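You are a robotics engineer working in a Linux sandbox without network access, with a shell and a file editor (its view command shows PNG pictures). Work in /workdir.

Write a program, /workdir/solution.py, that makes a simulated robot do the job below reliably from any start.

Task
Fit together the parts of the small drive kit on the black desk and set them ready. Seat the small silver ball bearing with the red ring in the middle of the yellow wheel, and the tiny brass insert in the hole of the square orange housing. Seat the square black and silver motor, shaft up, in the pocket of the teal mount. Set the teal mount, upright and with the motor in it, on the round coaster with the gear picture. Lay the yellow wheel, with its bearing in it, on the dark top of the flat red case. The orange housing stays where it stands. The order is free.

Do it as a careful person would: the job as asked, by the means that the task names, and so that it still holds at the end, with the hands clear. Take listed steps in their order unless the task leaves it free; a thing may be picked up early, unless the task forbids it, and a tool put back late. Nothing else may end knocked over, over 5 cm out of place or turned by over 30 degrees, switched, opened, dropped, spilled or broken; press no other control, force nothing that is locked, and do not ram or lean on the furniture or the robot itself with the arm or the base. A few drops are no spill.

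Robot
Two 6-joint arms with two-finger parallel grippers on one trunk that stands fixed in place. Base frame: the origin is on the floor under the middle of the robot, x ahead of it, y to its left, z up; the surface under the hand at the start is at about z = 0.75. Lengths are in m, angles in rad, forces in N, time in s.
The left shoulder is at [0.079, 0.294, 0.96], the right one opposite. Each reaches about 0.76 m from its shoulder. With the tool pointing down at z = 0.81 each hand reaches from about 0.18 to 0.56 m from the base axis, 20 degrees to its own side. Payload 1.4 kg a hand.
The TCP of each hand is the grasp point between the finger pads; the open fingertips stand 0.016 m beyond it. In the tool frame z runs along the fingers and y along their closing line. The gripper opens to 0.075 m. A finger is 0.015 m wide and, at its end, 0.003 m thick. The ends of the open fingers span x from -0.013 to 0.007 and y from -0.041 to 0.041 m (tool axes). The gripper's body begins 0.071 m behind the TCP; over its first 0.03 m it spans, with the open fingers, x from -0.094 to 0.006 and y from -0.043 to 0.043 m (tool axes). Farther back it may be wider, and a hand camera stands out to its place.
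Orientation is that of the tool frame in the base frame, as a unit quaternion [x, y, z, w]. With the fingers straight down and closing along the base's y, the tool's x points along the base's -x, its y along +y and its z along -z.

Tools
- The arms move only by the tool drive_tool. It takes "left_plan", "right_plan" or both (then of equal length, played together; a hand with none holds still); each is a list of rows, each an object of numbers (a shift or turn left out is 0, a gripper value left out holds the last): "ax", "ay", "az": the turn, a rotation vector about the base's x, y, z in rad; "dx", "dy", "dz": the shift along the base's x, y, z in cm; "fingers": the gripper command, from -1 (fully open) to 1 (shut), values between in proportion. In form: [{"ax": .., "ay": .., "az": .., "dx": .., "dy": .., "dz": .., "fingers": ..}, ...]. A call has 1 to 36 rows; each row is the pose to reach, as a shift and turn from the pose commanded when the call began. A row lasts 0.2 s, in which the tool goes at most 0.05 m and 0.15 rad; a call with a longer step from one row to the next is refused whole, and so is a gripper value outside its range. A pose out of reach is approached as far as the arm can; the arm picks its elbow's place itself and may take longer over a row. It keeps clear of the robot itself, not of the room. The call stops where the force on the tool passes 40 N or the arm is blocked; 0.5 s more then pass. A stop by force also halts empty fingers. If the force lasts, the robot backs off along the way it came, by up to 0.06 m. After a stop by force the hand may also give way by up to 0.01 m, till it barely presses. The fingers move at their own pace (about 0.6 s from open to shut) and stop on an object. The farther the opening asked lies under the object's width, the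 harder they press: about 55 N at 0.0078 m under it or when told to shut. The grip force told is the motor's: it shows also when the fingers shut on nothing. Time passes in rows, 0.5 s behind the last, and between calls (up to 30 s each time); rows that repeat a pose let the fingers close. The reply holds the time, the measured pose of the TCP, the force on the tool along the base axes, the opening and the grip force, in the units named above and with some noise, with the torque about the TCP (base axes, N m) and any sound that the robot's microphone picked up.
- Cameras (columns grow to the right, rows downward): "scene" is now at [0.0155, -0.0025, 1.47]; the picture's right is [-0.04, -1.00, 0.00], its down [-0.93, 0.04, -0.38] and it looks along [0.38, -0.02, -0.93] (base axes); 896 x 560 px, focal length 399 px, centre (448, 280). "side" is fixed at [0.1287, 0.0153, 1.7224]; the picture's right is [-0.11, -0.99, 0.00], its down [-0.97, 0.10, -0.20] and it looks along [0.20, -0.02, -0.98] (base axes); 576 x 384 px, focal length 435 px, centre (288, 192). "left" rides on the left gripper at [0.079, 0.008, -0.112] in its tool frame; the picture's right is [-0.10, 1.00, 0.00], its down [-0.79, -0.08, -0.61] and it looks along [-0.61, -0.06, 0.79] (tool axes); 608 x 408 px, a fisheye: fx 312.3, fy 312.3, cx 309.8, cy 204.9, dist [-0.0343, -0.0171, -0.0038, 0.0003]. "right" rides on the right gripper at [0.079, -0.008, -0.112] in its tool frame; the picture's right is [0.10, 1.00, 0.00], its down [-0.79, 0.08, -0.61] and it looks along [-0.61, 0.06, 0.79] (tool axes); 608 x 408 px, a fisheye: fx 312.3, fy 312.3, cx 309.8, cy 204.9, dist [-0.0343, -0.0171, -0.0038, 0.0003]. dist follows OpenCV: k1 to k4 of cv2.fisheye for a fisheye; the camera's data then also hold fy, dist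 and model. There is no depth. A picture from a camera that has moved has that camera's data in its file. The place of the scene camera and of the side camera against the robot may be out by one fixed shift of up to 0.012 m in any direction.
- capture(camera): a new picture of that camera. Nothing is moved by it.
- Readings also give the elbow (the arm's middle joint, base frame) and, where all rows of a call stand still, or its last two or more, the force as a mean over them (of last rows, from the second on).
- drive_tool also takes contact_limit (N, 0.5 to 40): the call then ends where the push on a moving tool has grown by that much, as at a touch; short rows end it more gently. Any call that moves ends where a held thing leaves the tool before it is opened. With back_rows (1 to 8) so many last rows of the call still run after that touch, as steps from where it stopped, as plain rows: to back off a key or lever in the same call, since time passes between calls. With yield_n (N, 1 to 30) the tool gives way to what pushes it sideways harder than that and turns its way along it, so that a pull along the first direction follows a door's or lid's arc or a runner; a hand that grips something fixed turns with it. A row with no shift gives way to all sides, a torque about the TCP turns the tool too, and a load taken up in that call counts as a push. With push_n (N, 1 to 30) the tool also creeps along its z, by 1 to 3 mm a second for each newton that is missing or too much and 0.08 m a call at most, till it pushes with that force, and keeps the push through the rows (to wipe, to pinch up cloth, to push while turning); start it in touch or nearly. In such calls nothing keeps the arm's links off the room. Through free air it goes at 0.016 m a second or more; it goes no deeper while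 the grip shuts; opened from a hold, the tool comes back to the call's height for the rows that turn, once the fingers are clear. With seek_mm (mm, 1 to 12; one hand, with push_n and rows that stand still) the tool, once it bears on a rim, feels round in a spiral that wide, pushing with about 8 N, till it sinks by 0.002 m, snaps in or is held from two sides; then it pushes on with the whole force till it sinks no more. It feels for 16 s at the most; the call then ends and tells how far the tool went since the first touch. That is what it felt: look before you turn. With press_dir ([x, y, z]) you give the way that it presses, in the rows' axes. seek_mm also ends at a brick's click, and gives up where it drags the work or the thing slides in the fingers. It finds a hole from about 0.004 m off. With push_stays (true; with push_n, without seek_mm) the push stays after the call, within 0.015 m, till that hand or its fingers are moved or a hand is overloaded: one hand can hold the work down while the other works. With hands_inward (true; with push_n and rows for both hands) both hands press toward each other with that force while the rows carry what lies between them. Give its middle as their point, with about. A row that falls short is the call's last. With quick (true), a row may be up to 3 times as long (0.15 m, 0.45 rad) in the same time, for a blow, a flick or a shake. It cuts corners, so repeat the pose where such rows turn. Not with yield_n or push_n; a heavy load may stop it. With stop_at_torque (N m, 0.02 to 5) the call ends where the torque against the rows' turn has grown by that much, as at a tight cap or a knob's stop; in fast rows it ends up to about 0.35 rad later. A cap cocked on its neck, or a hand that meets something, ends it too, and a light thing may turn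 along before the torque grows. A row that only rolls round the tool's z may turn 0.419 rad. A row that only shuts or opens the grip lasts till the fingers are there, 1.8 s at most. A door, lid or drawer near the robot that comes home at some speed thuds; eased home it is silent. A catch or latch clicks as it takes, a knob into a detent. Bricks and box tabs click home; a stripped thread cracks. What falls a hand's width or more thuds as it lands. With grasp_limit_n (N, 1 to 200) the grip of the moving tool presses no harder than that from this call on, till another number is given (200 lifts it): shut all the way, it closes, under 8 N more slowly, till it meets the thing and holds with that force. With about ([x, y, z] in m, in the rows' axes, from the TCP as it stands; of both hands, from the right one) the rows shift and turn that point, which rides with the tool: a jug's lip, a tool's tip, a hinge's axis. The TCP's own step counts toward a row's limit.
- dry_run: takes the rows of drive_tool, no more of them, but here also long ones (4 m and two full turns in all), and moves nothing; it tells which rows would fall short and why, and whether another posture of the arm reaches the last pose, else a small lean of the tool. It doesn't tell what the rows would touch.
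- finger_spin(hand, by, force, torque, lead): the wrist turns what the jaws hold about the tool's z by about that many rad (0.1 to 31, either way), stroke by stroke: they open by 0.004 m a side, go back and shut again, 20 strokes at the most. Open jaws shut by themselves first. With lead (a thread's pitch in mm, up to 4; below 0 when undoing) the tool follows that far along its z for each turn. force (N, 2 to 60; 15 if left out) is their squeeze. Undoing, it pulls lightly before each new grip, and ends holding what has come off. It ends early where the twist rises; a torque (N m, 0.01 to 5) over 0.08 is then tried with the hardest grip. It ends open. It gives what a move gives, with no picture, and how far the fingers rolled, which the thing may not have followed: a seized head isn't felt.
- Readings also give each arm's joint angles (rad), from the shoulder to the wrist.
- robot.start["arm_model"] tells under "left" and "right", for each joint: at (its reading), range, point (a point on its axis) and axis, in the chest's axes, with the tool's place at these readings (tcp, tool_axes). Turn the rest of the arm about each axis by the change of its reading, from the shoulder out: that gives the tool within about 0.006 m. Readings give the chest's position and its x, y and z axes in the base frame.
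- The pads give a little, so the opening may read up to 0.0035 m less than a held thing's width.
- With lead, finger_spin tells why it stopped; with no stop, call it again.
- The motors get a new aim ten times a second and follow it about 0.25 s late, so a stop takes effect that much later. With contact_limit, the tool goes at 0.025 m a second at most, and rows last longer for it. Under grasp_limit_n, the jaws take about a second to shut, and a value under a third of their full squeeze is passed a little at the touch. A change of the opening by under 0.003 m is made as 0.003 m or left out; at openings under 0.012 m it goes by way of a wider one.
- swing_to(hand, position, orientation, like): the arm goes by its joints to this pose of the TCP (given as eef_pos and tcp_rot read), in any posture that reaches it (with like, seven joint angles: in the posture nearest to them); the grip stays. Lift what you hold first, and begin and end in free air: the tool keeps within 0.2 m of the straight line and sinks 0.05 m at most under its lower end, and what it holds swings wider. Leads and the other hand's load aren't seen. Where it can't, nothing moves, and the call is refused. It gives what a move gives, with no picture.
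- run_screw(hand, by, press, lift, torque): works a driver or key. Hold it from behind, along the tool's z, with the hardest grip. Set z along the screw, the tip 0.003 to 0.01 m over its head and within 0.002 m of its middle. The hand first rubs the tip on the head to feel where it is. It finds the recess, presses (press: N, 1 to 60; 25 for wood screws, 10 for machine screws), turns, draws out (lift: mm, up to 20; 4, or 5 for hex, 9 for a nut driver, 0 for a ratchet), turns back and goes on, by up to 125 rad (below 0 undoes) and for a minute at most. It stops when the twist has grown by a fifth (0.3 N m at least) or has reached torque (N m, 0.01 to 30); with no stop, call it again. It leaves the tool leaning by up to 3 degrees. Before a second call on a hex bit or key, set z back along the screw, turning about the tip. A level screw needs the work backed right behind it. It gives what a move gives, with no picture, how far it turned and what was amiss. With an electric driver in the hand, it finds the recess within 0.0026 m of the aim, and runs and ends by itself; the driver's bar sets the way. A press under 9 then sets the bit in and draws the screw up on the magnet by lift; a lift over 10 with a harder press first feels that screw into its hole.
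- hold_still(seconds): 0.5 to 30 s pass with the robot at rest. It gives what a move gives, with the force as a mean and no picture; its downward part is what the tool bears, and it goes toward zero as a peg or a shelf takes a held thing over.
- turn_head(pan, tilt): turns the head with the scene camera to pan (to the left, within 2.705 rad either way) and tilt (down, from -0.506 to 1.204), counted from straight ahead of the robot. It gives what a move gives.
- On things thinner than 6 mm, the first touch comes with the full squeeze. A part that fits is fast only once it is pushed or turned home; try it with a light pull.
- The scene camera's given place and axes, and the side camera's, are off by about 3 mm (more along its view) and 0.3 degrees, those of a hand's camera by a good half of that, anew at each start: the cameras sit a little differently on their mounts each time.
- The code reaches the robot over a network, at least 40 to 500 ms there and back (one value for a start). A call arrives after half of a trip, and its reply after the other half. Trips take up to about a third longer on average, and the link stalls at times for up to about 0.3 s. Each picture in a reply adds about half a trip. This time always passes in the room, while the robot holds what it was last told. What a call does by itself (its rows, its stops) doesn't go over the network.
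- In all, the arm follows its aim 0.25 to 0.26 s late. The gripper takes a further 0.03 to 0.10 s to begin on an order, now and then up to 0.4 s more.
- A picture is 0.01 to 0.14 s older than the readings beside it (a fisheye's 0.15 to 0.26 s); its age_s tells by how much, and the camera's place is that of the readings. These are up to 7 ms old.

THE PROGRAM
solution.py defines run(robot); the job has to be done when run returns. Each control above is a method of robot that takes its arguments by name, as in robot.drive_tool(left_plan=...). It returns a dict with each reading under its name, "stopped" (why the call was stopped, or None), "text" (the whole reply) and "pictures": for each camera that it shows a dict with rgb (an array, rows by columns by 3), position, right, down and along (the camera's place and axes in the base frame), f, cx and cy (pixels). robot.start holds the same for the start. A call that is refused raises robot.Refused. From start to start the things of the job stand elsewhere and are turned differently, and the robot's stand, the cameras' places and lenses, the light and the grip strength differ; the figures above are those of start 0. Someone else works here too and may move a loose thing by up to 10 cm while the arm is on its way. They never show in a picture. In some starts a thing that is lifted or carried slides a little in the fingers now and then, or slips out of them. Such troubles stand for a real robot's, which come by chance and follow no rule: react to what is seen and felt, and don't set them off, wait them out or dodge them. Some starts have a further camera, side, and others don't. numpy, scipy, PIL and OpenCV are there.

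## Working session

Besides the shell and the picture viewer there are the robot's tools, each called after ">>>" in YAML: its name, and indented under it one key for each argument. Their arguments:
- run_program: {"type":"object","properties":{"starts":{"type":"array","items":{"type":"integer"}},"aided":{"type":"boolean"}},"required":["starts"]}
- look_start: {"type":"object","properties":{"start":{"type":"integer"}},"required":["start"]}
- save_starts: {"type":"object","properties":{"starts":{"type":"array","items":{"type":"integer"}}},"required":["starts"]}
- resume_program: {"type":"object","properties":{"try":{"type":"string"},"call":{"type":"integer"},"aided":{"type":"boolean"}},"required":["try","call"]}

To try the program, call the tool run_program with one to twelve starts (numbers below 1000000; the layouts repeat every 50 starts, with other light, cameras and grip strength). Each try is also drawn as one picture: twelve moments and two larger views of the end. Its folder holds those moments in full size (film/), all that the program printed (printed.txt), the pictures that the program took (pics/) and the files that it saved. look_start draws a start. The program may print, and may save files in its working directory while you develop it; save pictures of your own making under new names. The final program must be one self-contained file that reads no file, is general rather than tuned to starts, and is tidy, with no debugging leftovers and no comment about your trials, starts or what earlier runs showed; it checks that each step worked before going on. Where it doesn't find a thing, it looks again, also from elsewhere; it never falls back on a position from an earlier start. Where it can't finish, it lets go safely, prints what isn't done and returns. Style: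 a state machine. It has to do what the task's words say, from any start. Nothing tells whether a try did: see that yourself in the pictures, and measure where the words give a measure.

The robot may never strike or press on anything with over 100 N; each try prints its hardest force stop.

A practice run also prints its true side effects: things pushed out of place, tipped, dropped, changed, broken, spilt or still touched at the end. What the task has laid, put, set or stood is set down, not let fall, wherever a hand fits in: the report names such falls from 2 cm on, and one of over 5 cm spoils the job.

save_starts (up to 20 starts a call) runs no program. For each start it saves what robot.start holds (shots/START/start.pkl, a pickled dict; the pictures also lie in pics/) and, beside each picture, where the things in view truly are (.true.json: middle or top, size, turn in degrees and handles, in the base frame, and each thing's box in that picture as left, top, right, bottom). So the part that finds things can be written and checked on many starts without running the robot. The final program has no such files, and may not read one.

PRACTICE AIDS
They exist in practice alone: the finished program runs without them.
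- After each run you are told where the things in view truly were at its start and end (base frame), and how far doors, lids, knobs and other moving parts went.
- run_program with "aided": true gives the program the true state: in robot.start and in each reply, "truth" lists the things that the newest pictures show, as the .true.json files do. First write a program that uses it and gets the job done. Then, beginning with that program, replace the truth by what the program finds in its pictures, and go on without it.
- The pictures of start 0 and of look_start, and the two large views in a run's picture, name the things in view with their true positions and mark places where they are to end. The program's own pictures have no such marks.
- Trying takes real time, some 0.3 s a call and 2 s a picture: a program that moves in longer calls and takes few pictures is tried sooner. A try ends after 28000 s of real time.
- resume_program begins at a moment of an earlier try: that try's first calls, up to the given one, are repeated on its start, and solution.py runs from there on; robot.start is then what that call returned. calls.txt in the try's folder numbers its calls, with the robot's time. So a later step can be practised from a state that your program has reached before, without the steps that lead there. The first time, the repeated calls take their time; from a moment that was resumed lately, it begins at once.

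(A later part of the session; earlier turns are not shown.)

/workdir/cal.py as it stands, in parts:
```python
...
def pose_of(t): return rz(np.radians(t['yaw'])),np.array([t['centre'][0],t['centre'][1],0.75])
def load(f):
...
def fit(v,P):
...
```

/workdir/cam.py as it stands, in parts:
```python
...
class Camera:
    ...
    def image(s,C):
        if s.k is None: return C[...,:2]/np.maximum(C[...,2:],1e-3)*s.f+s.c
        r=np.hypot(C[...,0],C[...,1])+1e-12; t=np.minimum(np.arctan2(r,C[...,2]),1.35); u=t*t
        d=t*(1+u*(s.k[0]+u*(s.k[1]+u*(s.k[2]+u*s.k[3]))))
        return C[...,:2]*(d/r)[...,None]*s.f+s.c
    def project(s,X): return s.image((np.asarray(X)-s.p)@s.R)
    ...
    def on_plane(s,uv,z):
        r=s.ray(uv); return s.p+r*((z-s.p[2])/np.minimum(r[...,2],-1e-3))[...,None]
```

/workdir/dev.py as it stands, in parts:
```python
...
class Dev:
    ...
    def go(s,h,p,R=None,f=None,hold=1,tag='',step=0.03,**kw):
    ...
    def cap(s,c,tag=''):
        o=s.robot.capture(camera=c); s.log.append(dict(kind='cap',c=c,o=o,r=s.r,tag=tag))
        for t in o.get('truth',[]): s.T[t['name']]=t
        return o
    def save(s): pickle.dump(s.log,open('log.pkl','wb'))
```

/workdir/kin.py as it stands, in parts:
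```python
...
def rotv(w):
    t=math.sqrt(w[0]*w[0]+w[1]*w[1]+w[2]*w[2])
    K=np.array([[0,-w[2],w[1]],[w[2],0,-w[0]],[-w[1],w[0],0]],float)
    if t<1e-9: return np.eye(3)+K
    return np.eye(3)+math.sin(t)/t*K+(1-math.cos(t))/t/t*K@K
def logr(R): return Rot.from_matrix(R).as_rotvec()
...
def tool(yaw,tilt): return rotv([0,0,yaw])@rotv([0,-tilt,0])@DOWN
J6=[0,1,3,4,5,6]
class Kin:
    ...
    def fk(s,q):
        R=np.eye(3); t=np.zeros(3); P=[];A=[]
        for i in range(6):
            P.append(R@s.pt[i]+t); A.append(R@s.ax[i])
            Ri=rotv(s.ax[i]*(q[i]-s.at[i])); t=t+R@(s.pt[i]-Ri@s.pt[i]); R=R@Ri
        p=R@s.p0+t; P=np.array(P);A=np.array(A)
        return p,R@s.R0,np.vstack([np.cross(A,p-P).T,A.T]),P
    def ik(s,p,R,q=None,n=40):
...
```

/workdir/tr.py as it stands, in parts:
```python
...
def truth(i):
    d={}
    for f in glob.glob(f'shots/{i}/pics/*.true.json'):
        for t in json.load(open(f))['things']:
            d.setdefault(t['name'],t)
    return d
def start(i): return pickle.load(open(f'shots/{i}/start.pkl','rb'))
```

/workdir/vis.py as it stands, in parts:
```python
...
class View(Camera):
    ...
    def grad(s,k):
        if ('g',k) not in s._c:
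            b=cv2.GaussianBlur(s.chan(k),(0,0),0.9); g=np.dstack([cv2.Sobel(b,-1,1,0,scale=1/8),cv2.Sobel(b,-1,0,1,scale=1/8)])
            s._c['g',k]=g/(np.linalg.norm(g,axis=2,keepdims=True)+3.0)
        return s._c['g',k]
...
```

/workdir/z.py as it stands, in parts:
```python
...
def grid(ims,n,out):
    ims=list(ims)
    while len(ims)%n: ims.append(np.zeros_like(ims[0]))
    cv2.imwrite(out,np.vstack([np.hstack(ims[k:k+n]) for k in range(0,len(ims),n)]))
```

View /workdir/v/a.png

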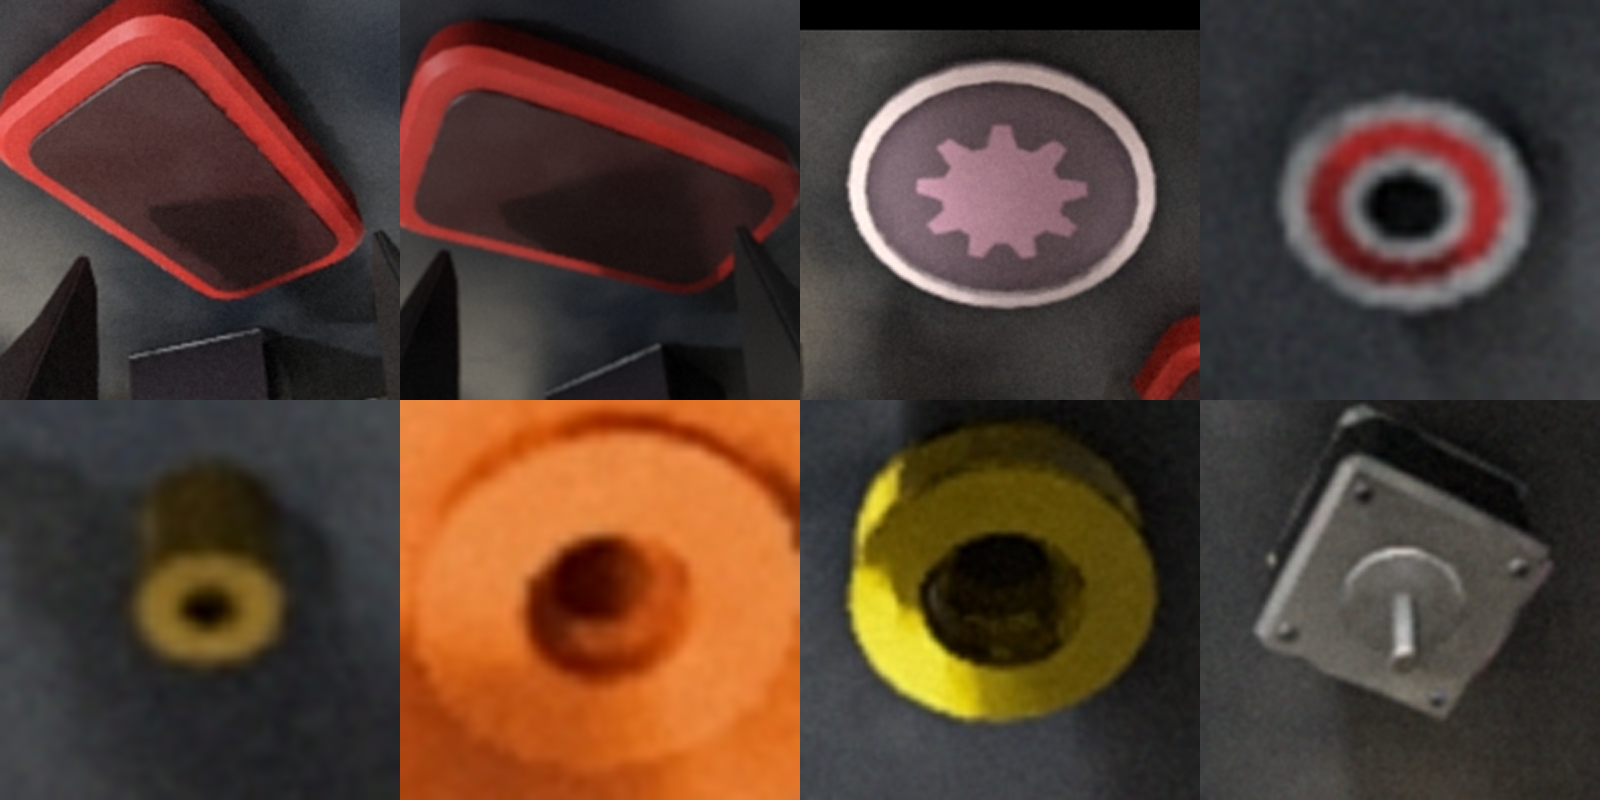

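```bash
cd /workdir; export OMP_NUM_THREADS=1 OPENBLAS_NUM_THREADS=1; cat > em.py <<'E'
from cal import *
V=pickle.load(open('V.pkl','rb'))
for run in range(6):
  for h in ('left','right'):
    vs=[v for v in V if v.run==run and v.hand==h]; A=[];b=[];B=[]
    for v in vs:
        D=v.R@v.R0.T; e=np.r_[(v.p+D@(v.pt-v.p0)-v.pt),logr(D)]
        p,R,J,P=v.K.fk(v.q)
        M=np.zeros((6,6)); M[:3,:3]=R; M[3:,3:]=R
        A.append(np.c_[J,M]); b.append(e)
    A=np.vstack(A);b=np.concatenate(b); W=np.tile([1/.001]*3+[1/.004]*3,len(vs))
    out=[]
    for pr in ([.05]*6+[.0015]*3+[.003]*3,[.05]*6+[.02]*3+[.06]*3):
        x=np.linalg.solve((A*W[:,None]).T@(A*W[:,None])+np.diag(1/np.array(pr)**2),(A*W[:,None]).T@(b*W))
        r=(b-A@x).reshape(-1,6)*([1000]*3+[57.3]*3)
        print(run,h,'dq',np.degrees(x[:6]),x[6:9]*1000,np.degrees(x[9:]),'rms',r.std(0))
E
timeout 100 python3 em.py
```

```text
0 left dq [ 0.79 -0.27  0.71 -1.18  1.72 -1.57] [ 1.98 -1.71  0.22] [-0.18 -0.18  0.02] rms [0.55 0.97 0.72 0.15 0.21 0.14]
0 left dq [ 0.68 -0.21  0.4  -0.86  1.53 -0.68] [ 2.37 -1.33  1.09] [-0.35 -0.28  1.02] rms [0.56 0.85 0.74 0.16 0.22 0.14]
0 right dq [ 0.62  0.42 -0.52  0.04  1.52 -0.07] [ 1.27 -0.47 -1.15] [ 0.04 -0.1   0.  ] rms [0.78 0.55 0.57 0.13 0.12 0.19]
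0 right dq [ 0.59  0.54 -0.45 -0.13  1.4  -0.04] [ 1.22 -0.66 -2.34] [ 0.15 -0.15 -0.05] rms [0.76 0.53 0.58 0.13 0.12 0.19]
1 left dq [ 1.28 -0.32  0.86 -2.83  2.71  0.8 ] [ 3.   -3.47 -1.14] [-0.18 -0.23  0.03] rms [1.46 1.66 1.07 0.16 0.17 0.18]
1 left dq [ 1.11 -0.11  0.76 -2.82  2.54  0.29] [ 3.07 -4.52 -2.11] [-0.34 -0.37 -0.32] rms [1.47 1.53 1.1  0.2  0.16 0.18]
1 right dq [ 0.06 -0.03 -0.09 -0.44  0.41  2.95] [ 4.51 -2.14 -2.01] [-0.15 -0.38  0.03] rms [1.17 0.95 0.54 0.14 0.25 0.17]
1 right dq [ 0.11  0.11 -0.31 -0.2   0.47  1.24] [ 4.52 -0.99 -2.  ] [-0.26 -0.57  1.8 ] rms [1.02 0.94 0.62 0.16 0.26 0.16]
2 left dq [ 0.5   1.27 -1.61  2.61  1.88 -2.5 ] [-3.02  1.39  0.42] [ 0.11  0.08 -0.01] rms [1.11 1.35 1.23 0.15 0.19 0.2 ]
2 left dq [ 0.59  1.22 -1.48  2.57  2.01 -1.01] [-3.6   2.73  0.3 ] [0.24 0.08 1.39] rms [1.11 1.35 1.22 0.16 0.18 0.2 ]
2 right dq [-0.11  2.29 -3.19  4.6   1.68 -0.95] [-2.71 -1.78  1.46] [-0.15  0.27  0.01] rms [0.94 2.44 1.25 0.14 0.22 0.15]
2 right dq [ 0.02  2.17 -3.4   4.88  1.89 -0.36] [-2.43 -2.72  3.29] [-0.33  0.41 -0.45] rms [0.99 2.37 1.24 0.17 0.21 0.15]
3 left dq [-1.34  1.41 -0.7   1.27 -2.52 -3.59] [-2.39  2.79  0.03] [ 0.04  0.44 -0.02] rms [1.79 2.33 1.2  0.23 0.57 0.4 ]
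3 left dq [-1.27  1.25 -0.19  0.44 -2.54 -1.49] [-1.6   5.11 -1.21] [-0.02  0.96  2.03] rms [1.74 2.21 1.12 0.29 0.56 0.4 ]
3 right dq [ 0.29 -1.41  2.31 -3.23 -0.03  3.41] [ 8.11  1.26 -4.1 ] [-0.06 -0.4  -0.  ] rms [1.35 1.4  1.64 0.2  0.15 0.12]
3 right dq [ 0.3  -0.71  2.96 -4.54  0.01  1.43] [  8.25   2.81 -11.69] [-0.1  -0.48  1.99] rms [1.31 1.46 1.25 0.22 0.16 0.12]
4 left dq [0.1  0.08 0.09 0.66 0.95 1.53] [-0.34  4.37  0.38] [ 0.12  0.08 -0.05] rms [0.61 1.38 0.82 0.18 0.19 0.19]
4 left dq [0.29 0.06 0.2  0.49 1.04 0.68] [-0.34  4.79  0.02] [ 0.19  0.16 -1.09] rms [0.64 1.28 0.81 0.2  0.18 0.19]
4 right dq [-1.13  0.89 -0.92  1.34 -0.91  3.94] [-0.01 -1.11  0.28] [-0.12  0.17  0.03] rms [0.94 1.91 0.71 0.13 0.14 0.13]
4 right dq [-1.02  0.8  -0.84  1.16 -0.67  1.68] [0.49 0.46 0.48] [-0.33  0.41  2.4 ] rms [0.95 1.88 0.67 0.14 0.14 0.13]
5 left dq [ 0.57 -1.93  3.55 -5.22  0.59  3.08] [ 6.98 -1.05 -3.07] [-0.2  -0.64 -0.  ] rms [1.78 2.74 1.34 0.17 0.15 0.14]
5 left dq [ 0.43 -1.5   2.93 -4.66  0.18  1.24] [ 6.73 -2.54 -3.85] [-0.55 -1.12 -1.72] rms [1.52 2.61 1.55 0.25 0.15 0.14]
5 right dq [-0.64  0.43 -0.21  0.2  -1.04  0.76] [ 1.83 -1.33 -1.46] [-0.14 -0.12  0.02] rms [0.69 1.03 0.57 0.11 0.21 0.25]
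5 right dq [-0.59  0.5  -0.25  0.2  -0.88  0.33] [ 1.81 -0.95 -1.81] [-0.31 -0.16  0.49] rms [0.65 1.04 0.57 0.1  0.21 0.25]
```

```bash
cd /workdir; export OMP_NUM_THREADS=1 OPENBLAS_NUM_THREADS=1; cat > em2.py <<'E'
from cal import *
V=pickle.load(open('V.pkl','rb'))
fs=sorted(glob.glob('runs/005*/log.pkl'))
for run in range(6):
  L=pickle.load(open(fs[run],'rb'))
  for h in ('left','right'):
    hist={}; prev=np.array(L[0]['o'][h+'_joint angles'])[J6]; s=np.zeros(6); K=Kin(L[0]['o'],h); pp=np.array(L[0]['o'][h+'_eef_pos']); Rp=tool(0,0)
    for e in L:
        if e['kind']=='go' and e['h']==h:
            w=logr(e['R']@Rp.T)
            for t in np.linspace(0,1,11)[1:]:
                q,_=K.ik(pp+(e['p']-pp)*t,rotv(w*t)@Rp,prev); s=np.clip(s+(q-prev)/0.012,-1,1); prev=q
            pp=e['p'];Rp=e['R']
            hist[tuple(e['o'][h+'_eef_pos'])]=s.copy()
    vs=[v for v in V if v.run==run and v.hand==h]; A=[];b=[];B=[]
    for v in vs:
        D=v.R@v.R0.T; e=np.r_[(v.p+D@(v.pt-v.p0)-v.pt),logr(D)]
        p,R,J,P=v.K.fk(v.q)
        M=np.zeros((6,6)); M[:3,:3]=R; M[3:,3:]=R
        A.append(np.c_[J,M,J*hist[tuple(v.pt)]]); b.append(e)
    A=np.vstack(A);b=np.concatenate(b); W=np.tile([1/.0005]*3+[1/.002]*3,len(vs))
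    for pr in ([.05]*6+[.005]*3+[.003]*3+[.01]*6,):
        x=np.linalg.solve((A*W[:,None]).T@(A*W[:,None])+np.diag(1/np.array(pr)**2),(A*W[:,None]).T@(b*W))
        r=(b-A@x).reshape(-1,6)*([1000]*3+[57.3]*3)
        print(run,h[0],'dq',np.degrees(x[:6]).round(1),(x[6:9]*1000).round(1),'bl',(x[12:]*1000).round(1),'rms',r.std(0))
V=load('runs/004_start0/log.pkl')
for v in V:
    if v.hand!='left': continue
    P={n:pose_of(t) for n,t in v.T.items()}
    ok=fit(v,P); D=v.R@v.R0.T; v._c.clear()
    print(v.tag,(v.pt-[.4,.12,.83])*1000,(v.p+D@(v.pt-v.p0)-v.pt)*1000,np.degrees(logr(D)))
E
timeout 200 python3 em2.py
```

```text
0 l dq [ 0.7 -0.3  0.7 -1.1  1.6 -1.6] [ 1.7 -2.1  0.8] bl [-1.3 -1.1 -1.3 -0.8 -0.3 -0.4] rms [0.43 0.76 0.81 0.15 0.2  0.09]
0 r dq [ 0.5  0.5 -0.4 -0.1  1.4 -0.2] [ 0.9  0.1 -1.9] bl [-1.5 -1.3 -0.5 -0.6 -0.2 -0.9] rms [0.64 0.56 0.5  0.11 0.11 0.1 ]
1 l dq [ 1.1 -0.3  0.7 -2.8  2.6  0.6] [ 3.3 -4.6 -1.3] bl [-1.2  0.8  0.8 -0.3 -0.6 -0.5] rms [1.41 1.62 1.09 0.18 0.14 0.14]
1 r dq [ 0.   0.1  0.2 -0.8  0.4  2.9] [ 4.  -1.8 -3.9] bl [-1.8 -0.7 -0.1  0.8 -1.4 -1.1] rms [1.03 0.85 0.55 0.16 0.23 0.07]
2 l dq [ 0.3  1.3 -1.6  2.8  1.7 -2.6] [-3.8  0.6  0.6] bl [-2.9 -2.3 -0.9 -1.9 -3.6  0.2] rms [0.9  0.79 0.89 0.14 0.17 0.12]
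2 r dq [-0.   2.3 -3.6  5.2  1.7 -0.9] [-2.7 -1.9  3.7] bl [-2.6 -1.4 -1.2 -1.2 -3.4 -0. ] rms [0.71 2.23 1.07 0.15 0.2  0.08]
3 l dq [-1.2  1.1  0.5  0.6 -2.6 -3.5] [-5.8  3.9 -2.3] bl [-4.6 -0.9  1.3  3.2 -2.  -2.1] rms [1.56 1.5  0.95 0.26 0.54 0.39]
3 r dq [ 0.3 -0.8  3.4 -5.   0.   3.4] [  7.9   1.2 -13.1] bl [-0.9 -0.4  0.7  1.9 -0.5 -1. ] rms [1.28 1.49 1.21 0.18 0.15 0.09]
4 l dq [-0.   0.   0.2  0.8  0.8  1.5] [-1.4  4.2  0.8] bl [-3.3 -0.3  1.3 -0.  -2.8 -0.6] rms [0.52 0.87 0.65 0.14 0.21 0.07]
4 r dq [-1.2  0.8 -0.7  1.2 -0.9  3.9] [-1.1 -0.7 -0.3] bl [-2.5 -0.2 -0.5  0.1 -2.2 -0.4] rms [0.95 1.66 0.64 0.13 0.14 0.07]
5 l dq [ 0.4 -1.6  4.  -5.7  0.5  2.9] [ 5.9 -2.3 -7. ] bl [-1.  -0.1  0.3  3.5 -1.6 -0. ] rms [1.39 2.56 1.49 0.17 0.22 0.12]
5 r dq [-0.6  0.5  0.1 -0.1 -1.1  0.8] [ 0.7 -1.5 -2.7] bl [-1.8 -1.6 -1.4  0.6 -0.8 -0.9] rms [0.61 0.95 0.53 0.11 0.2  0.19]
sweep0 [ 7.5 -0.9  2.8] [ 3.36 -0.23 -1.96] [ 1.66 -2.56 -3.11]
sweep0 [ 0.2  1.1 -3. ] [ 4.14  1.06 -2.1 ] [ 1.78 -2.41 -2.95]
sweep0 [-9.   2.4 -4. ] [ 4.34  1.32 -2.12] [ 1.75 -2.3  -3.  ]
sweep0 [-0.4 -0.3  2.6] [ 3.16 -0.03 -1.58] [ 1.7 -2.6 -3.1]
sweep1 [0.  7.4 0.2] [ 3.21 -0.55 -1.81] [ 1.75 -2.46 -3.16]
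sweep1 [0.6 1.9 1.9] [ 4.34  1.43 -1.68] [ 1.73 -2.57 -2.91]
sweep1 [ 0.  -7.3  2.3] [ 4.18  1.14 -1.65] [ 1.69 -2.6  -2.9 ]
sweep1 [-1.  -1.7 -0.5] [ 2.91 -0.45 -2.09] [ 1.72 -2.54 -3.16]
sweep2 [-4.3  1.2  1.8] [ 3.08 -0.57 -2.38] [ 1.65 -2.58 -3.24]
sweep2 [-0.3 -0.6  0.6] [ 2.95 -0.71 -1.74] [ 1.79 -2.56 -3.13]
sweep2 [ 1.7 -1.5 -4.8] [ 3.18 -0.31 -0.48] [ 1.71 -2.56 -3.12]
sweep2 [-2.5  0.  -3.7] [ 3.55 -0.04 -1.85] [ 1.75 -2.54 -3.09]
```

```bash
cd /workdir; export OMP_NUM_THREADS=1 OPENBLAS_NUM_THREADS=1
timeout 200 python3 -c "
from cal import *
V=pickle.load(open('V.pkl','rb')); A=[]
for run,h in ((0,'left'),(3,'left'),(1,'right')):
    vs=[v for v in V if v.run==run and v.hand==h]
    g=[]
    for v in vs:
        b=cv2.GaussianBlur(np.log(v.rgb.mean(2)+10).astype(np.float32),(0,0),0.8); g.append(np.hypot(cv2.Sobel(b,-1,1,0),cv2.Sobel(b,-1,0,1)))
    G=np.median(g,0); m=np.median([v.rgb for v in vs],0)[...,::-1]
    A.append(cv2.resize(np.clip(m*2,0,255).astype(np.uint8)[130:330,100:530],None,fx=2,fy=2,interpolation=cv2.INTER_CUBIC))
    A.append(cv2.resize(np.dstack([np.clip(G*500,0,255).astype(np.uint8)]*3)[130:330,100:530],None,fx=2,fy=2,interpolation=cv2.INTER_CUBIC))
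grid(A,2,'v/a.png')
"
```

```text
(no output)
```

View /workdir/v/a.png

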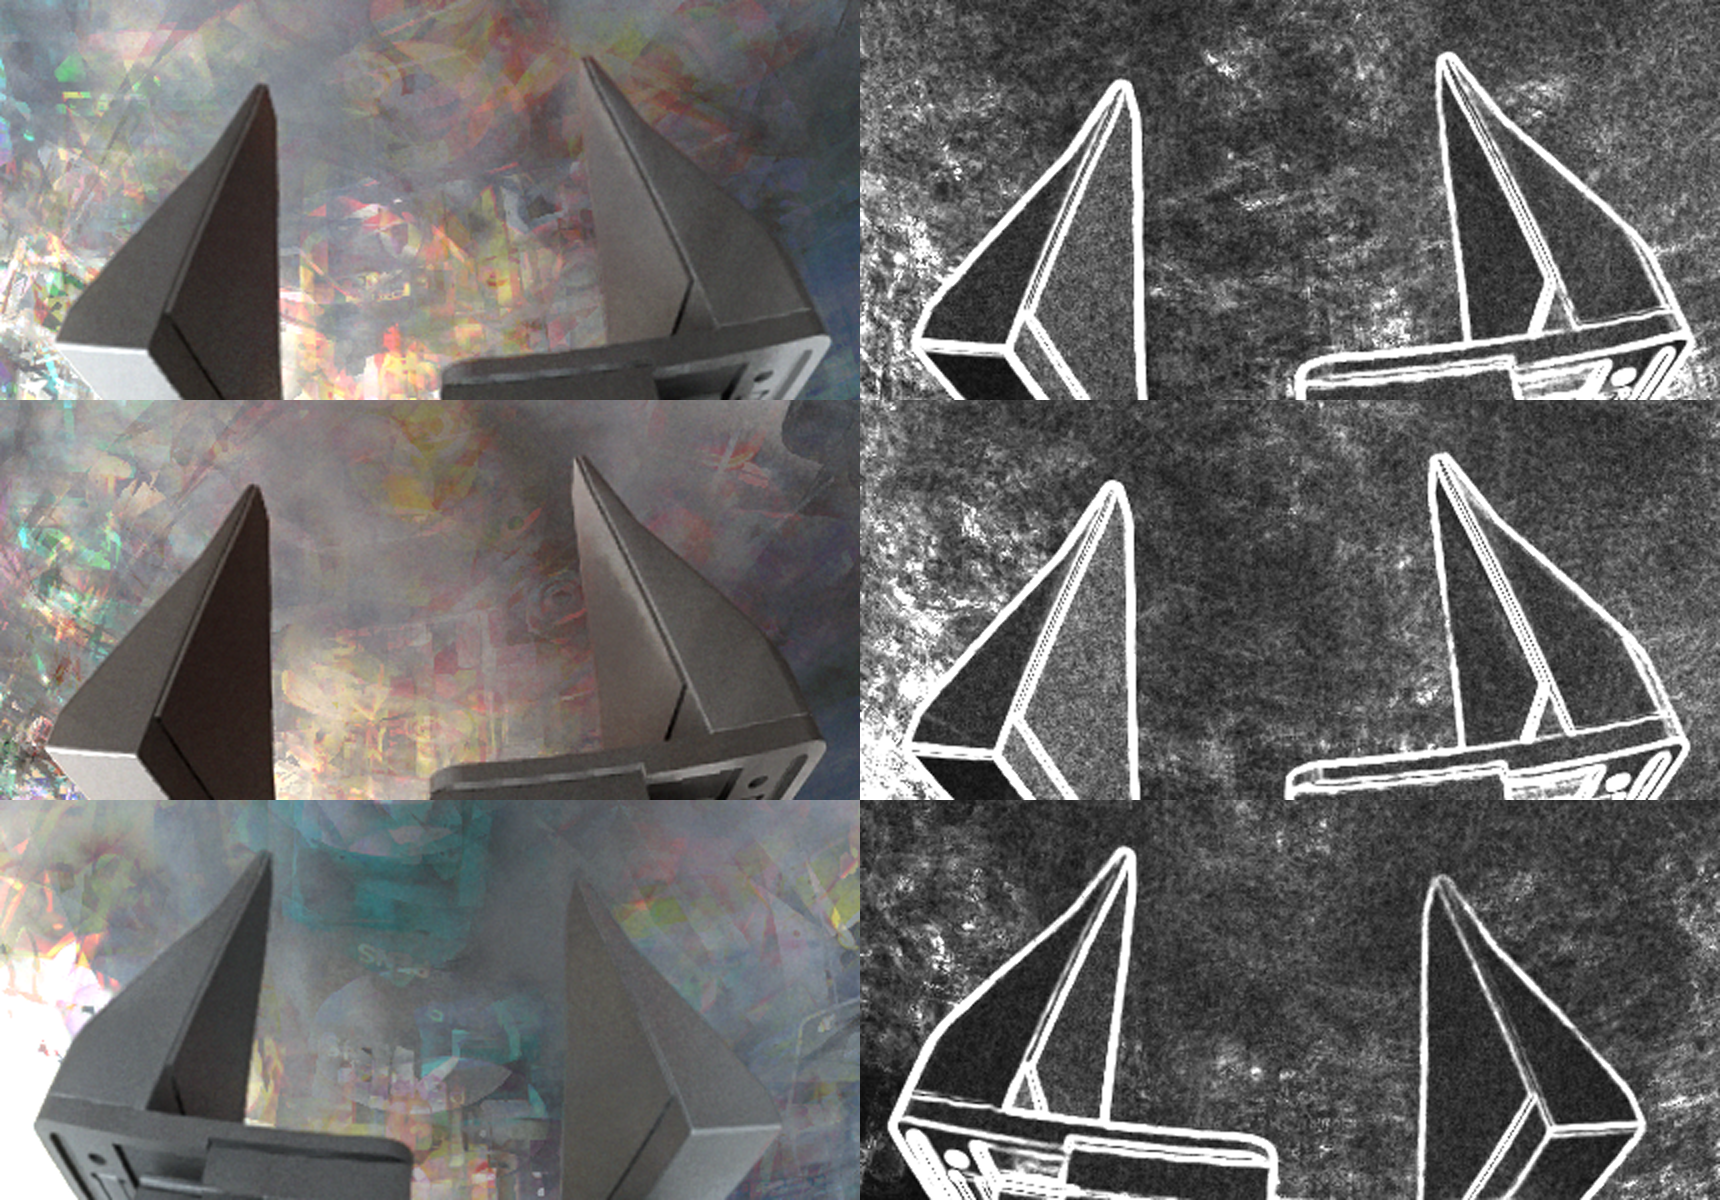

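```bash
cd /workdir; export OMP_NUM_THREADS=1 OPENBLAS_NUM_THREADS=1; cat > fing.py <<'E'
from cal import *; from tr import *
V=pickle.load(open('V.pkl','rb'))
def gm(rgb):
    b=cv2.GaussianBlur(np.log(rgb.astype(np.float32)+10),(0,0),0.8); g=np.sqrt((cv2.Sobel(b,-1,1,0)**2+cv2.Sobel(b,-1,0,1)**2).mean(2)); return g/(g+0.5)
S=[]
for run in range(6):
  for h in ('left','right'):
    vs=[v for v in V if v.run==run and v.hand==h]; v=vs[0]
    S.append((np.mean([gm(v.rgb) for v in vs],0),v,np.mean([(v.p0-v.pt)@v.Rt for v in vs],0),Rot.from_matrix([v.Rt.T@v.R0 for v in vs]).mean().as_matrix(),np.mean([v.wd for v in vs]),h))
for i in range(40):
    s=start(i)
    for h in ('left','right'):
        v=View(s['pictures'][h]); Rt=Rot.from_quat(s[h+'_tcp_rot']).as_matrix()
        S.append((gm(v.rgb),v,(v.p-s[h+'_eef_pos'])@Rt,Rt.T@v.R,0.075,h))
for h in ('left','right'):
    print(h,np.mean([s[2] for s in S if s[5]==h],0)*1000,np.std([s[2] for s in S if s[5]==h],0)*1000,np.degrees(Rot.from_matrix([s[3] for s in S if s[5]==h]).as_rotvec().std(0)))
zi=np.array([14,10,4,-4,-12,-20,-28,-36,-44.]); zo=np.array([14,10,4,-4,-12,-20,-28,-36,-44.])
P=np.vstack([np.c_[np.interp(-zi,[-16,60],[-8,-60]),0*zi,zi],np.c_[0*zo+5,np.interp(-zo,[-16,10,60],[2,6,21]),zo],[[1,0,16],[-3,0,16],[5,1,16]]])/1000
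Dm=np.array([[-1,0,0]]*9+[[0,1,0]]*9+[[0,0,1]]*3,float)
def pts(P,w): return np.vstack([P+[0,w/2,0],(P+[0,w/2,0])*[1,-1,1]])
def samp(G,uv): return cv2.remap(G,uv[...,0].astype(np.float32),uv[...,1].astype(np.float32),cv2.INTER_LINEAR)
def fitoff(s,P):
    G,v,pc,Rc,w,h=s; X=pts(P,w); t=np.zeros(3)
    for step,n in ((.001,8),(.0004,3),(.0001,4)):
        g=np.mgrid[-n:n+1,-n:n+1,-n:n+1].reshape(3,-1).T*step+t
        sc=samp(G,v.image((X[None]-pc-g[:,None])@Rc)).mean(1); t=g[sc.argmax()]
    return t,sc.max()
for it in range(8):
    T=[fitoff(s,P) for s in S]; prof=0; d=np.linspace(-.003,.003,61)
    for s,(t,sc) in list(zip(S,T))[:12]:
        X=np.stack([pts(P+Dm*a,s[4]) for a in d]); prof=prof+samp(s[0],s[1].image((X-s[2]-t)@s[3]))
    prof=prof[:,:len(P)]+prof[:,len(P):]; P+=Dm*d[prof.argmax(0)][:,None]
    m=np.median([t for t,_ in T],0)*[1,0,1]; P-=m
T=np.array([t for t,_ in T]); print((P*1000).round(1).tolist()); 
for h in ('left','right'):
    a=T[[s[5]==h for s in S]]*1000; print(h,a.mean(0),a.std(0),np.abs(a).max(0))
for k,i in enumerate([10,16,23,29,3,5]):
    for j in (0,1): print(T[2*k+j]*1000,T[12+2*i+j]*1000)
E
timeout 300 python3 fing.py
```

```text
left [  78.92    7.8  -112.97] [0.81 0.88 0.18] [0.07 0.09 0.06]
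right [  78.97   -7.7  -111.99] [0.82 0.78 0.18] [0.07 0.08 0.06]
[[-7.4, 0.0, 12.2], [-11.4, 0.0, 8.2], [-16.2, 0.0, 2.2], [-21.7, 0.0, -5.8], [-27.0, 0.0, -13.8], [-31.9, 0.0, -21.8], [-37.0, 0.0, -29.8], [-43.6, 0.0, -37.8], [-55.7, 0.0, -45.8], [7.4, 1.4, 12.2], [7.4, 2.7, 8.2], [7.4, 3.8, 2.2], [7.4, 5.2, -5.8], [7.4, 6.8, -13.8], [7.4, 10.0, -21.8], [7.4, 13.3, -29.8], [7.4, 16.6, -37.8], [7.4, 20.0, -45.8], [3.4, 0.0, 14.5], [-0.6, 0.0, 14.8], [7.4, 1.0, 12.2]]
left [0.   0.07 0.67] [1.62 1.44 2.31] [4.9 4.1 5.8]
right [-0.02  0.18 -0.51] [1.52 1.18 1.92] [3.6 3.1 4.7]
[ 1.  -0.9  2.4] [ 1.  -0.1  2.6]
[-0.3  0.6 -1.7] [ 0.   0.8 -2.2]
[-0.8 -0.1  3.8] [-0.6 -0.4  3. ]
[ 0.8 -1.9 -3.6] [ 0.8 -1.7 -3.4]
[ 1.2 -0.3 -1.1] [ 1.6  0.3 -0.8]
[0.7 0.4 1. ] [ 0.8 -0.1  0.9]
[-1.   1.   3.1] [-1.7  0.8  3.9]
[ 3.6 -0.2 -3.9] [ 3.4  0.  -4.2]
[1.3 3.  0.1] [0.9 3.3 0.5]
[-2.6  0.1 -0.2] [-2.2  0.7 -0.5]
[ 0.  -0.1  2.8] [ 0.1 -0.3  3.2]
[ 0.3 -0.5 -1.4] [ 0.8 -0.7 -1.8]
```

```bash
cd /workdir; export OMP_NUM_THREADS=1 OPENBLAS_NUM_THREADS=1
timeout 200 python3 -c "
from cal import *
fs=sorted(glob.glob('runs/005*/log.pkl'))
for f in fs:
  L=pickle.load(open(f,'rb'))
  for h in ('left','right'):
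    K=Kin(L[0]['o'],h); E=[];T=[];S=[];qp=K.at
    for e in L:
        if e['kind']=='go' and e['h']==h:
            o=e['o']; q=np.array(o[h+'_joint angles'])[J6]; qc,_=K.ik(e['p'],e['R'],q); J=K.fk(q)[2]
            q,_=K.ik(np.array(o[h+'_eef_pos']),Rot.from_quat(o[h+'_tcp_rot']).as_matrix(),q)
            T.append(J.T@np.r_[o.get(h+'_mean force',o[h+'_wrist_force']),o[h+'_moment']]); E.append(q-qc); S.append(q-qp); qp=q
    E=np.array(E);T=np.array(T);S=np.array(S)
    print(h[0],'K',np.array([np.polyfit(E[:,j],T[:,j],1)[0] for j in range(6)]).round(0),'up',np.array([np.median(E[S[:,j]>.02,j]) for j in range(6)]).round(4)*1000,'dn',np.array([np.median(E[S[:,j]<-.02,j]) for j in range(6)]).round(4)*1000,'sd',np.array([np.std(E[S[:,j]<-.02,j]) for j in range(6)]).round(4)*1000)
V=pickle.load(open('V.pkl','rb'))
for run in range(6):
  for h in ('left','right'):
    vs=[v for v in V if v.run==run and v.hand==h]; a=np.array([(v.p0-v.pt)@v.Rt for v in vs])*1000; r=Rot.from_matrix([v.Rt.T@v.R0 for v in vs]).as_rotvec()
    if run<3: print(h,a.mean(0),a.std(0),r.mean(0).round(4).tolist(),np.degrees(r.std(0)))
" 2>&1 | grep -v Warn
```

```text
l K [ 30. -11.  34.  66.   2.   5.] up [-2.6 -4.8 -6.9  0.7 -4.6 -6.1] dn [ 2.3 12.4 -0.3  7.2  1.1  3.8] sd [1.9 4.6 9.7 5.3 2.9 2.6]
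r K [ 26. -26.  85. -66.   4.   1.] up [ -2.6 -14.7  -1.7  -6.1  -2.9  -4.1] dn [ 3.8 12.4 13.2  2.3  3.9  5.7] sd [ 2.8 10.5  8.   6.6  3.6  3.2]
l K [ 28.  10.  68. -45.  -2.   6.] up [  1.2 -12.4   0.4  -5.8  -5.   -2.9] dn [ 3.5  9.2 17.5  1.9  4.6  4.8] sd [3.6 7.2 8.8 4.4 0.8 4.4]
r K [ 18.  -7.  25. -25.   2.   3.] up [-5.3 -8.7 -0.8 -0.5 -5.8 -1.8] dn [2.3 6.8 7.  6.  5.5 5.7] sd [ 4.6  9.2 22.5  7.2  6.3  5.1]
l K [ 33. -16.  66. -63.  -0.   9.] up [-2.4 -9.8 -7.7 -0.9 -4.3 -3.8] dn [ 2.9 15.   4.3  9.8  3.3  7. ] sd [ 1.3  9.1 13.   6.3  2.5  4. ]
r K [  30.  -34.   70. -106.   -3.   13.] up [ -4.5 -11.   -4.2  -3.4  -8.1  -5.9] dn [ 4.8 11.4  6.2  1.7  3.4  5.4] sd [1.7 9.3 9.6 5.1 3.4 2.7]
l K [ 37.  -8. 100. -32.   2.   4.] up [ -2.6 -13.2   0.9  -9.2  -4.6  -6. ] dn [ 4.7 10.2 16.7 -3.1  2.3  6.8] sd [3.2 3.4 5.3 5.6 5.6 4.1]
r K [ 33.  -2. 114.  13.   7.   9.] up [  0.  -11.1   4.2  -5.1  -4.5  -4.1] dn [1.9 8.8 9.1 1.5 5.9 4.2] sd [2.2 8.7 3.3 3.3 3.7 2. ]
l K [50. -5. 58. -7. -1.  4.] up [-2.6 -9.6 -3.2 -4.5 -6.5 -9.3] dn [1.1 7.  4.5 7.  1.3 3.6] sd [ 2.2  5.8 10.7  2.8  1.6  2.3]
r K [25. 10.  9. 73.  1.  5.] up [ -2.8 -10.6  -4.9  -4.4  -2.7  -3.2] dn [ 2.2 11.1  5.6  3.1  5.   5.2] sd [2.7 8.9 6.  2.3 1.7 3.7]
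l K [38. 12. 28. 12. -4. 12.] up [-2.9 -9.2 -3.1  0.9 -8.8 -5.5] dn [2.7 8.4 1.7 3.7 2.8 4.5] sd [ 2.  12.7 12.   5.8  3.5  2. ]
r K [ 33. -14. 153. -83.   6.   2.] up [ -3.3 -13.4  -4.9  -3.8  -6.3  -5. ] dn [2.1 8.2 9.8 4.1 3.  5.8] sd [1.6 9.4 4.5 3.8 5.3 2.5]
left [  77.82    7.24 -112.72] [0.25 0.37 0.25] [-0.4975, -0.5472, 1.6004] [0.05 0.04 0.05]
right [  79.29   -8.84 -112.08] [0.36 0.18 0.16] [-0.5338, -0.4838, 1.4138] [0.05 0.07 0.03]
left [  79.82    7.81 -113.  ] [0.26 0.32 0.22] [-0.4956, -0.5475, 1.6004] [0.05 0.05 0.04]
right [  78.86   -6.9  -112.06] [0.23 0.2  0.15] [-0.5328, -0.4823, 1.4147] [0.07 0.06 0.05]
left [  78.2     8.95 -112.95] [0.26 0.34 0.2 ] [-0.4974, -0.5481, 1.601] [0.05 0.05 0.05]
right [  77.89   -7.99 -111.82] [0.19 0.45 0.23] [-0.5335, -0.4848, 1.4146] [0.04 0.06 0.04]
```

```bash
cd /workdir; export OMP_NUM_THREADS=1 OPENBLAS_NUM_THREADS=1; cat > e3.py <<'E'
def run(robot):
    D=Dev(robot)
    D.go('right',[0.25,-0.42,0.98],tool(0,0))
    for p0,R0 in ((np.array([0.33,0.10,0.775]),tool(-0.4,0)),(np.array([0.47,0.05,0.775]),tool(-0.5,0.35))):
        D.go('left',p0+[0,0,.06],R0,f=1); D.go('left',p0,R0,step=.01); D.cap('left','press')
        for dz in (-4,-8,-12,-16,-22,-30,-38,-46):
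            o=D.go('left',p0+[0,0,dz/1000],R0,hold=3,tag='press')
            if dz in (-16,-46): D.cap('left','press')
            if o['stopped']: break
        for d in ((8,0),(-8,0),(0,8),(0,-8)):
            o=D.go('left',p0+[d[0]/1000,d[1]/1000,-.035],R0,hold=3,tag='press')
        for w in ((.05,0,0),(0,.05,0),(0,-.05,0),(-.05,0,0)):
            o=D.go('left',p0+[0,0,-.035],rotv(w)@R0,hold=3,tag='press')
        D.go('left',p0+[0,0,.06],R0)
    D.go('left',[0.25,0.42,0.98],tool(0,0))
    D.save()
E
cat kin.py dev.py e3.py > solution.py
timeout 100 python3 -c "
from cal import *; from tr import *
s=start(0); a=View(s['pictures']['scene']); b=View(s['pictures']['side'])
for u,v in (((722,331),(517,247)),):
  for z in (.8,.85,.87,.89,.9,.92): print(z,a.on_plane(u,z)*100,b.on_plane(v,z)*100)
A=[]
for i in (1,11,28,7):
    s=start(i); a=View(s['pictures']['scene']); c=truth(i)['coaster']['centre']; 
    L=[t for t in (truth(i).get('moon lamp'),) if t]; print(i,L and L[0]['centre'],c)
for f in sorted(glob.glob('runs/005*/log.pkl')):
    L=pickle.load(open(f,'rb')); e=[e for e in L if e['kind']=='cap'][0]; a=View(e['o']['pictures']['scene']); T={t['name']:t for t in e['o']['truth']}
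    if 'moon lamp' not in T: continue
    c=np.array(T['moon lamp']['centre']); best=(0,); G=a.grad(4)
    for z in np.arange(.9,.97,.004):
      for r in np.arange(.08,.11,.002):
        c[2]=z; d=c-a.p; D=np.linalg.norm(d); d/=D; u=np.cross(d,UP); u/=np.linalg.norm(u); v=np.cross(d,u); t=np.arange(60)*np.pi/30; N=np.outer(np.cos(t),u)+np.outer(np.sin(t),v)
        uv=a.project(c+N*r*D/np.sqrt(D*D-r*r)); n=uv-uv.mean(0); n/=np.linalg.norm(n,axis=1)[:,None]; k=np.rint(uv).astype(int)
        best=max(best,(-(G[k[:,1],k[:,0]]*n).sum(1).mean(),z,r))
    print(f,best)
"
```

```text
0.8 [ 17.32 -48.24  80.  ] [ 14.44 -47.33  80.  ]
0.85 [ 16.14 -44.66  85.  ] [ 14.36 -44.68  85.  ]
0.87 [ 15.67 -43.23  87.  ] [ 14.32 -43.62  87.  ]
0.89 [ 15.2  -41.79  89.  ] [ 14.29 -42.56  89.  ]
0.9 [ 14.96 -41.08  90.  ] [ 14.27 -42.03  90.  ]
0.92 [ 14.49 -39.65  92.  ] [ 14.24 -40.97  92.  ]
1 [] [0.504, -0.025, 0.754]
11 [] [0.542, -0.071, 0.754]
28 [] [0.6, -0.02, 0.754]
7 [0.685, -0.085, 0.893] [0.437, 0.023, 0.754]
```

>>> run_program:
  starts: [0]
  aided: true

```text
start 0: the program ran to its end; ended at 65 s after 46 calls; force stops 0; side effects: none; picture: runs/006_start0/film.png
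truly, at the start (base frame, m): ball bearing middle [0.307, 0.181, 0.753], turned -134.0 degrees; idler wheel middle [0.394, 0.058, 0.758], turned -68.0 degrees; threaded insert middle [0.384, -0.027, 0.754], turned 162.0 degrees; sensor housing middle [0.429, 0.165, 0.762], turned -29.0 degrees; stepper motor middle [0.264, -0.134, 0.78], turned -129.0 degrees; motor mount middle [0.402, -0.131, 0.762], turned -97.0 degrees; coaster middle [0.5, -0.02, 0.754], turned 0.0 degrees; memory card case middle [0.54, 0.12, 0.76], turned 102.0 degrees; mouse mat middle [0.432, 0.42, 0.751], turned -48.0 degrees; computer mouse middle [0.47, 0.46, 0.771], turned -40.0 degrees; moon lamp middle [0.685, -0.135, 0.893], turned -60.0 degrees; marker pen middle [0.678, 0.077, 0.845], turned 0.0 degrees; marker pen middle [0.678, 0.043, 0.835], turned 0.0 degrees; marker pen middle [0.712, 0.077, 0.85], turned 0.0 degrees; upright monitor power button middle [0.72, 0.208, 0.809], slid to -0.0 (shut 0.0, open 0.002); pen cup middle [0.695, 0.06, 0.802], turned 0.0 degrees
truly, at the end (base frame, m): ball bearing middle [0.307, 0.181, 0.753], turned -134.0 degrees; idler wheel middle [0.394, 0.058, 0.758], turned -68.0 degrees; threaded insert middle [0.384, -0.027, 0.754], turned 162.0 degrees; sensor housing middle [0.429, 0.165, 0.762], turned -29.0 degrees; stepper motor middle [0.264, -0.134, 0.78], turned -129.0 degrees; motor mount middle [0.402, -0.131, 0.762], turned -97.0 degrees; coaster middle [0.5, -0.02, 0.754], turned 0.0 degrees; memory card case middle [0.54, 0.12, 0.76], turned 102.0 degrees; mouse mat middle [0.432, 0.42, 0.751], turned -48.0 degrees; computer mouse middle [0.47, 0.46, 0.771], turned -40.0 degrees; small printer print head middle [0.51, -0.505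, 0.778], slid to 0.0 (shut -0.135, open 0.005); keyboard enter key middle [0.242, 0.708, 0.772], slid to -0.0 (shut 0.0, open 0.002); small printer arm middle [0.531, -0.51, 0.777], slid to -0.0003 (shut -0.112, open 0.08); keyboard escape key middle [0.268, 0.738, 0.772], slid to -0.0 (shut 0.0, open 0.002); wide monitor power button middle [0.597, 0.571, 0.924], slid to -0.0 (shut 0.0, open 0.002); round sign middle [0.45, -0.435, 0.626], turned -90.0 degrees
truly, parts that move: upright monitor power button slides from 0 (shut) to 2 (open) mm: -0 at the start, -0 to -0 on the way, -0 at the end; small printer print head slides from -135 (shut) to 5 (open) mm: 0 at the start, 0 to 0 on the way, 0 at the end; small printer arm slides from -112 (shut) to 80 (open) mm: -0.3 at the start, -0.3 to -0.3 on the way, -0.3 at the end; small printer bed slides from -10 (shut) to 120 (open) mm: -0 at the start, -0 to -0 on the way, -0 at the end; small printer start button slides from 0 (shut) to 2 (open) mm: -0 at the start, -0 to -0 on the way, -0 at the end; keyboard enter key slides from 0 (shut) to 2 (open) mm: -0 at the start, -0 to -0 on the way, -0 at the end; keyboard escape key slides from 0 (shut) to 2 (open) mm: -0 at the start, -0 to -0 on the way, -0 at the end; wide monitor power button slides from 0 (shut) to 2 (open) mm: -0 at the start, -0 to -0 on the way, -0 at the end
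```

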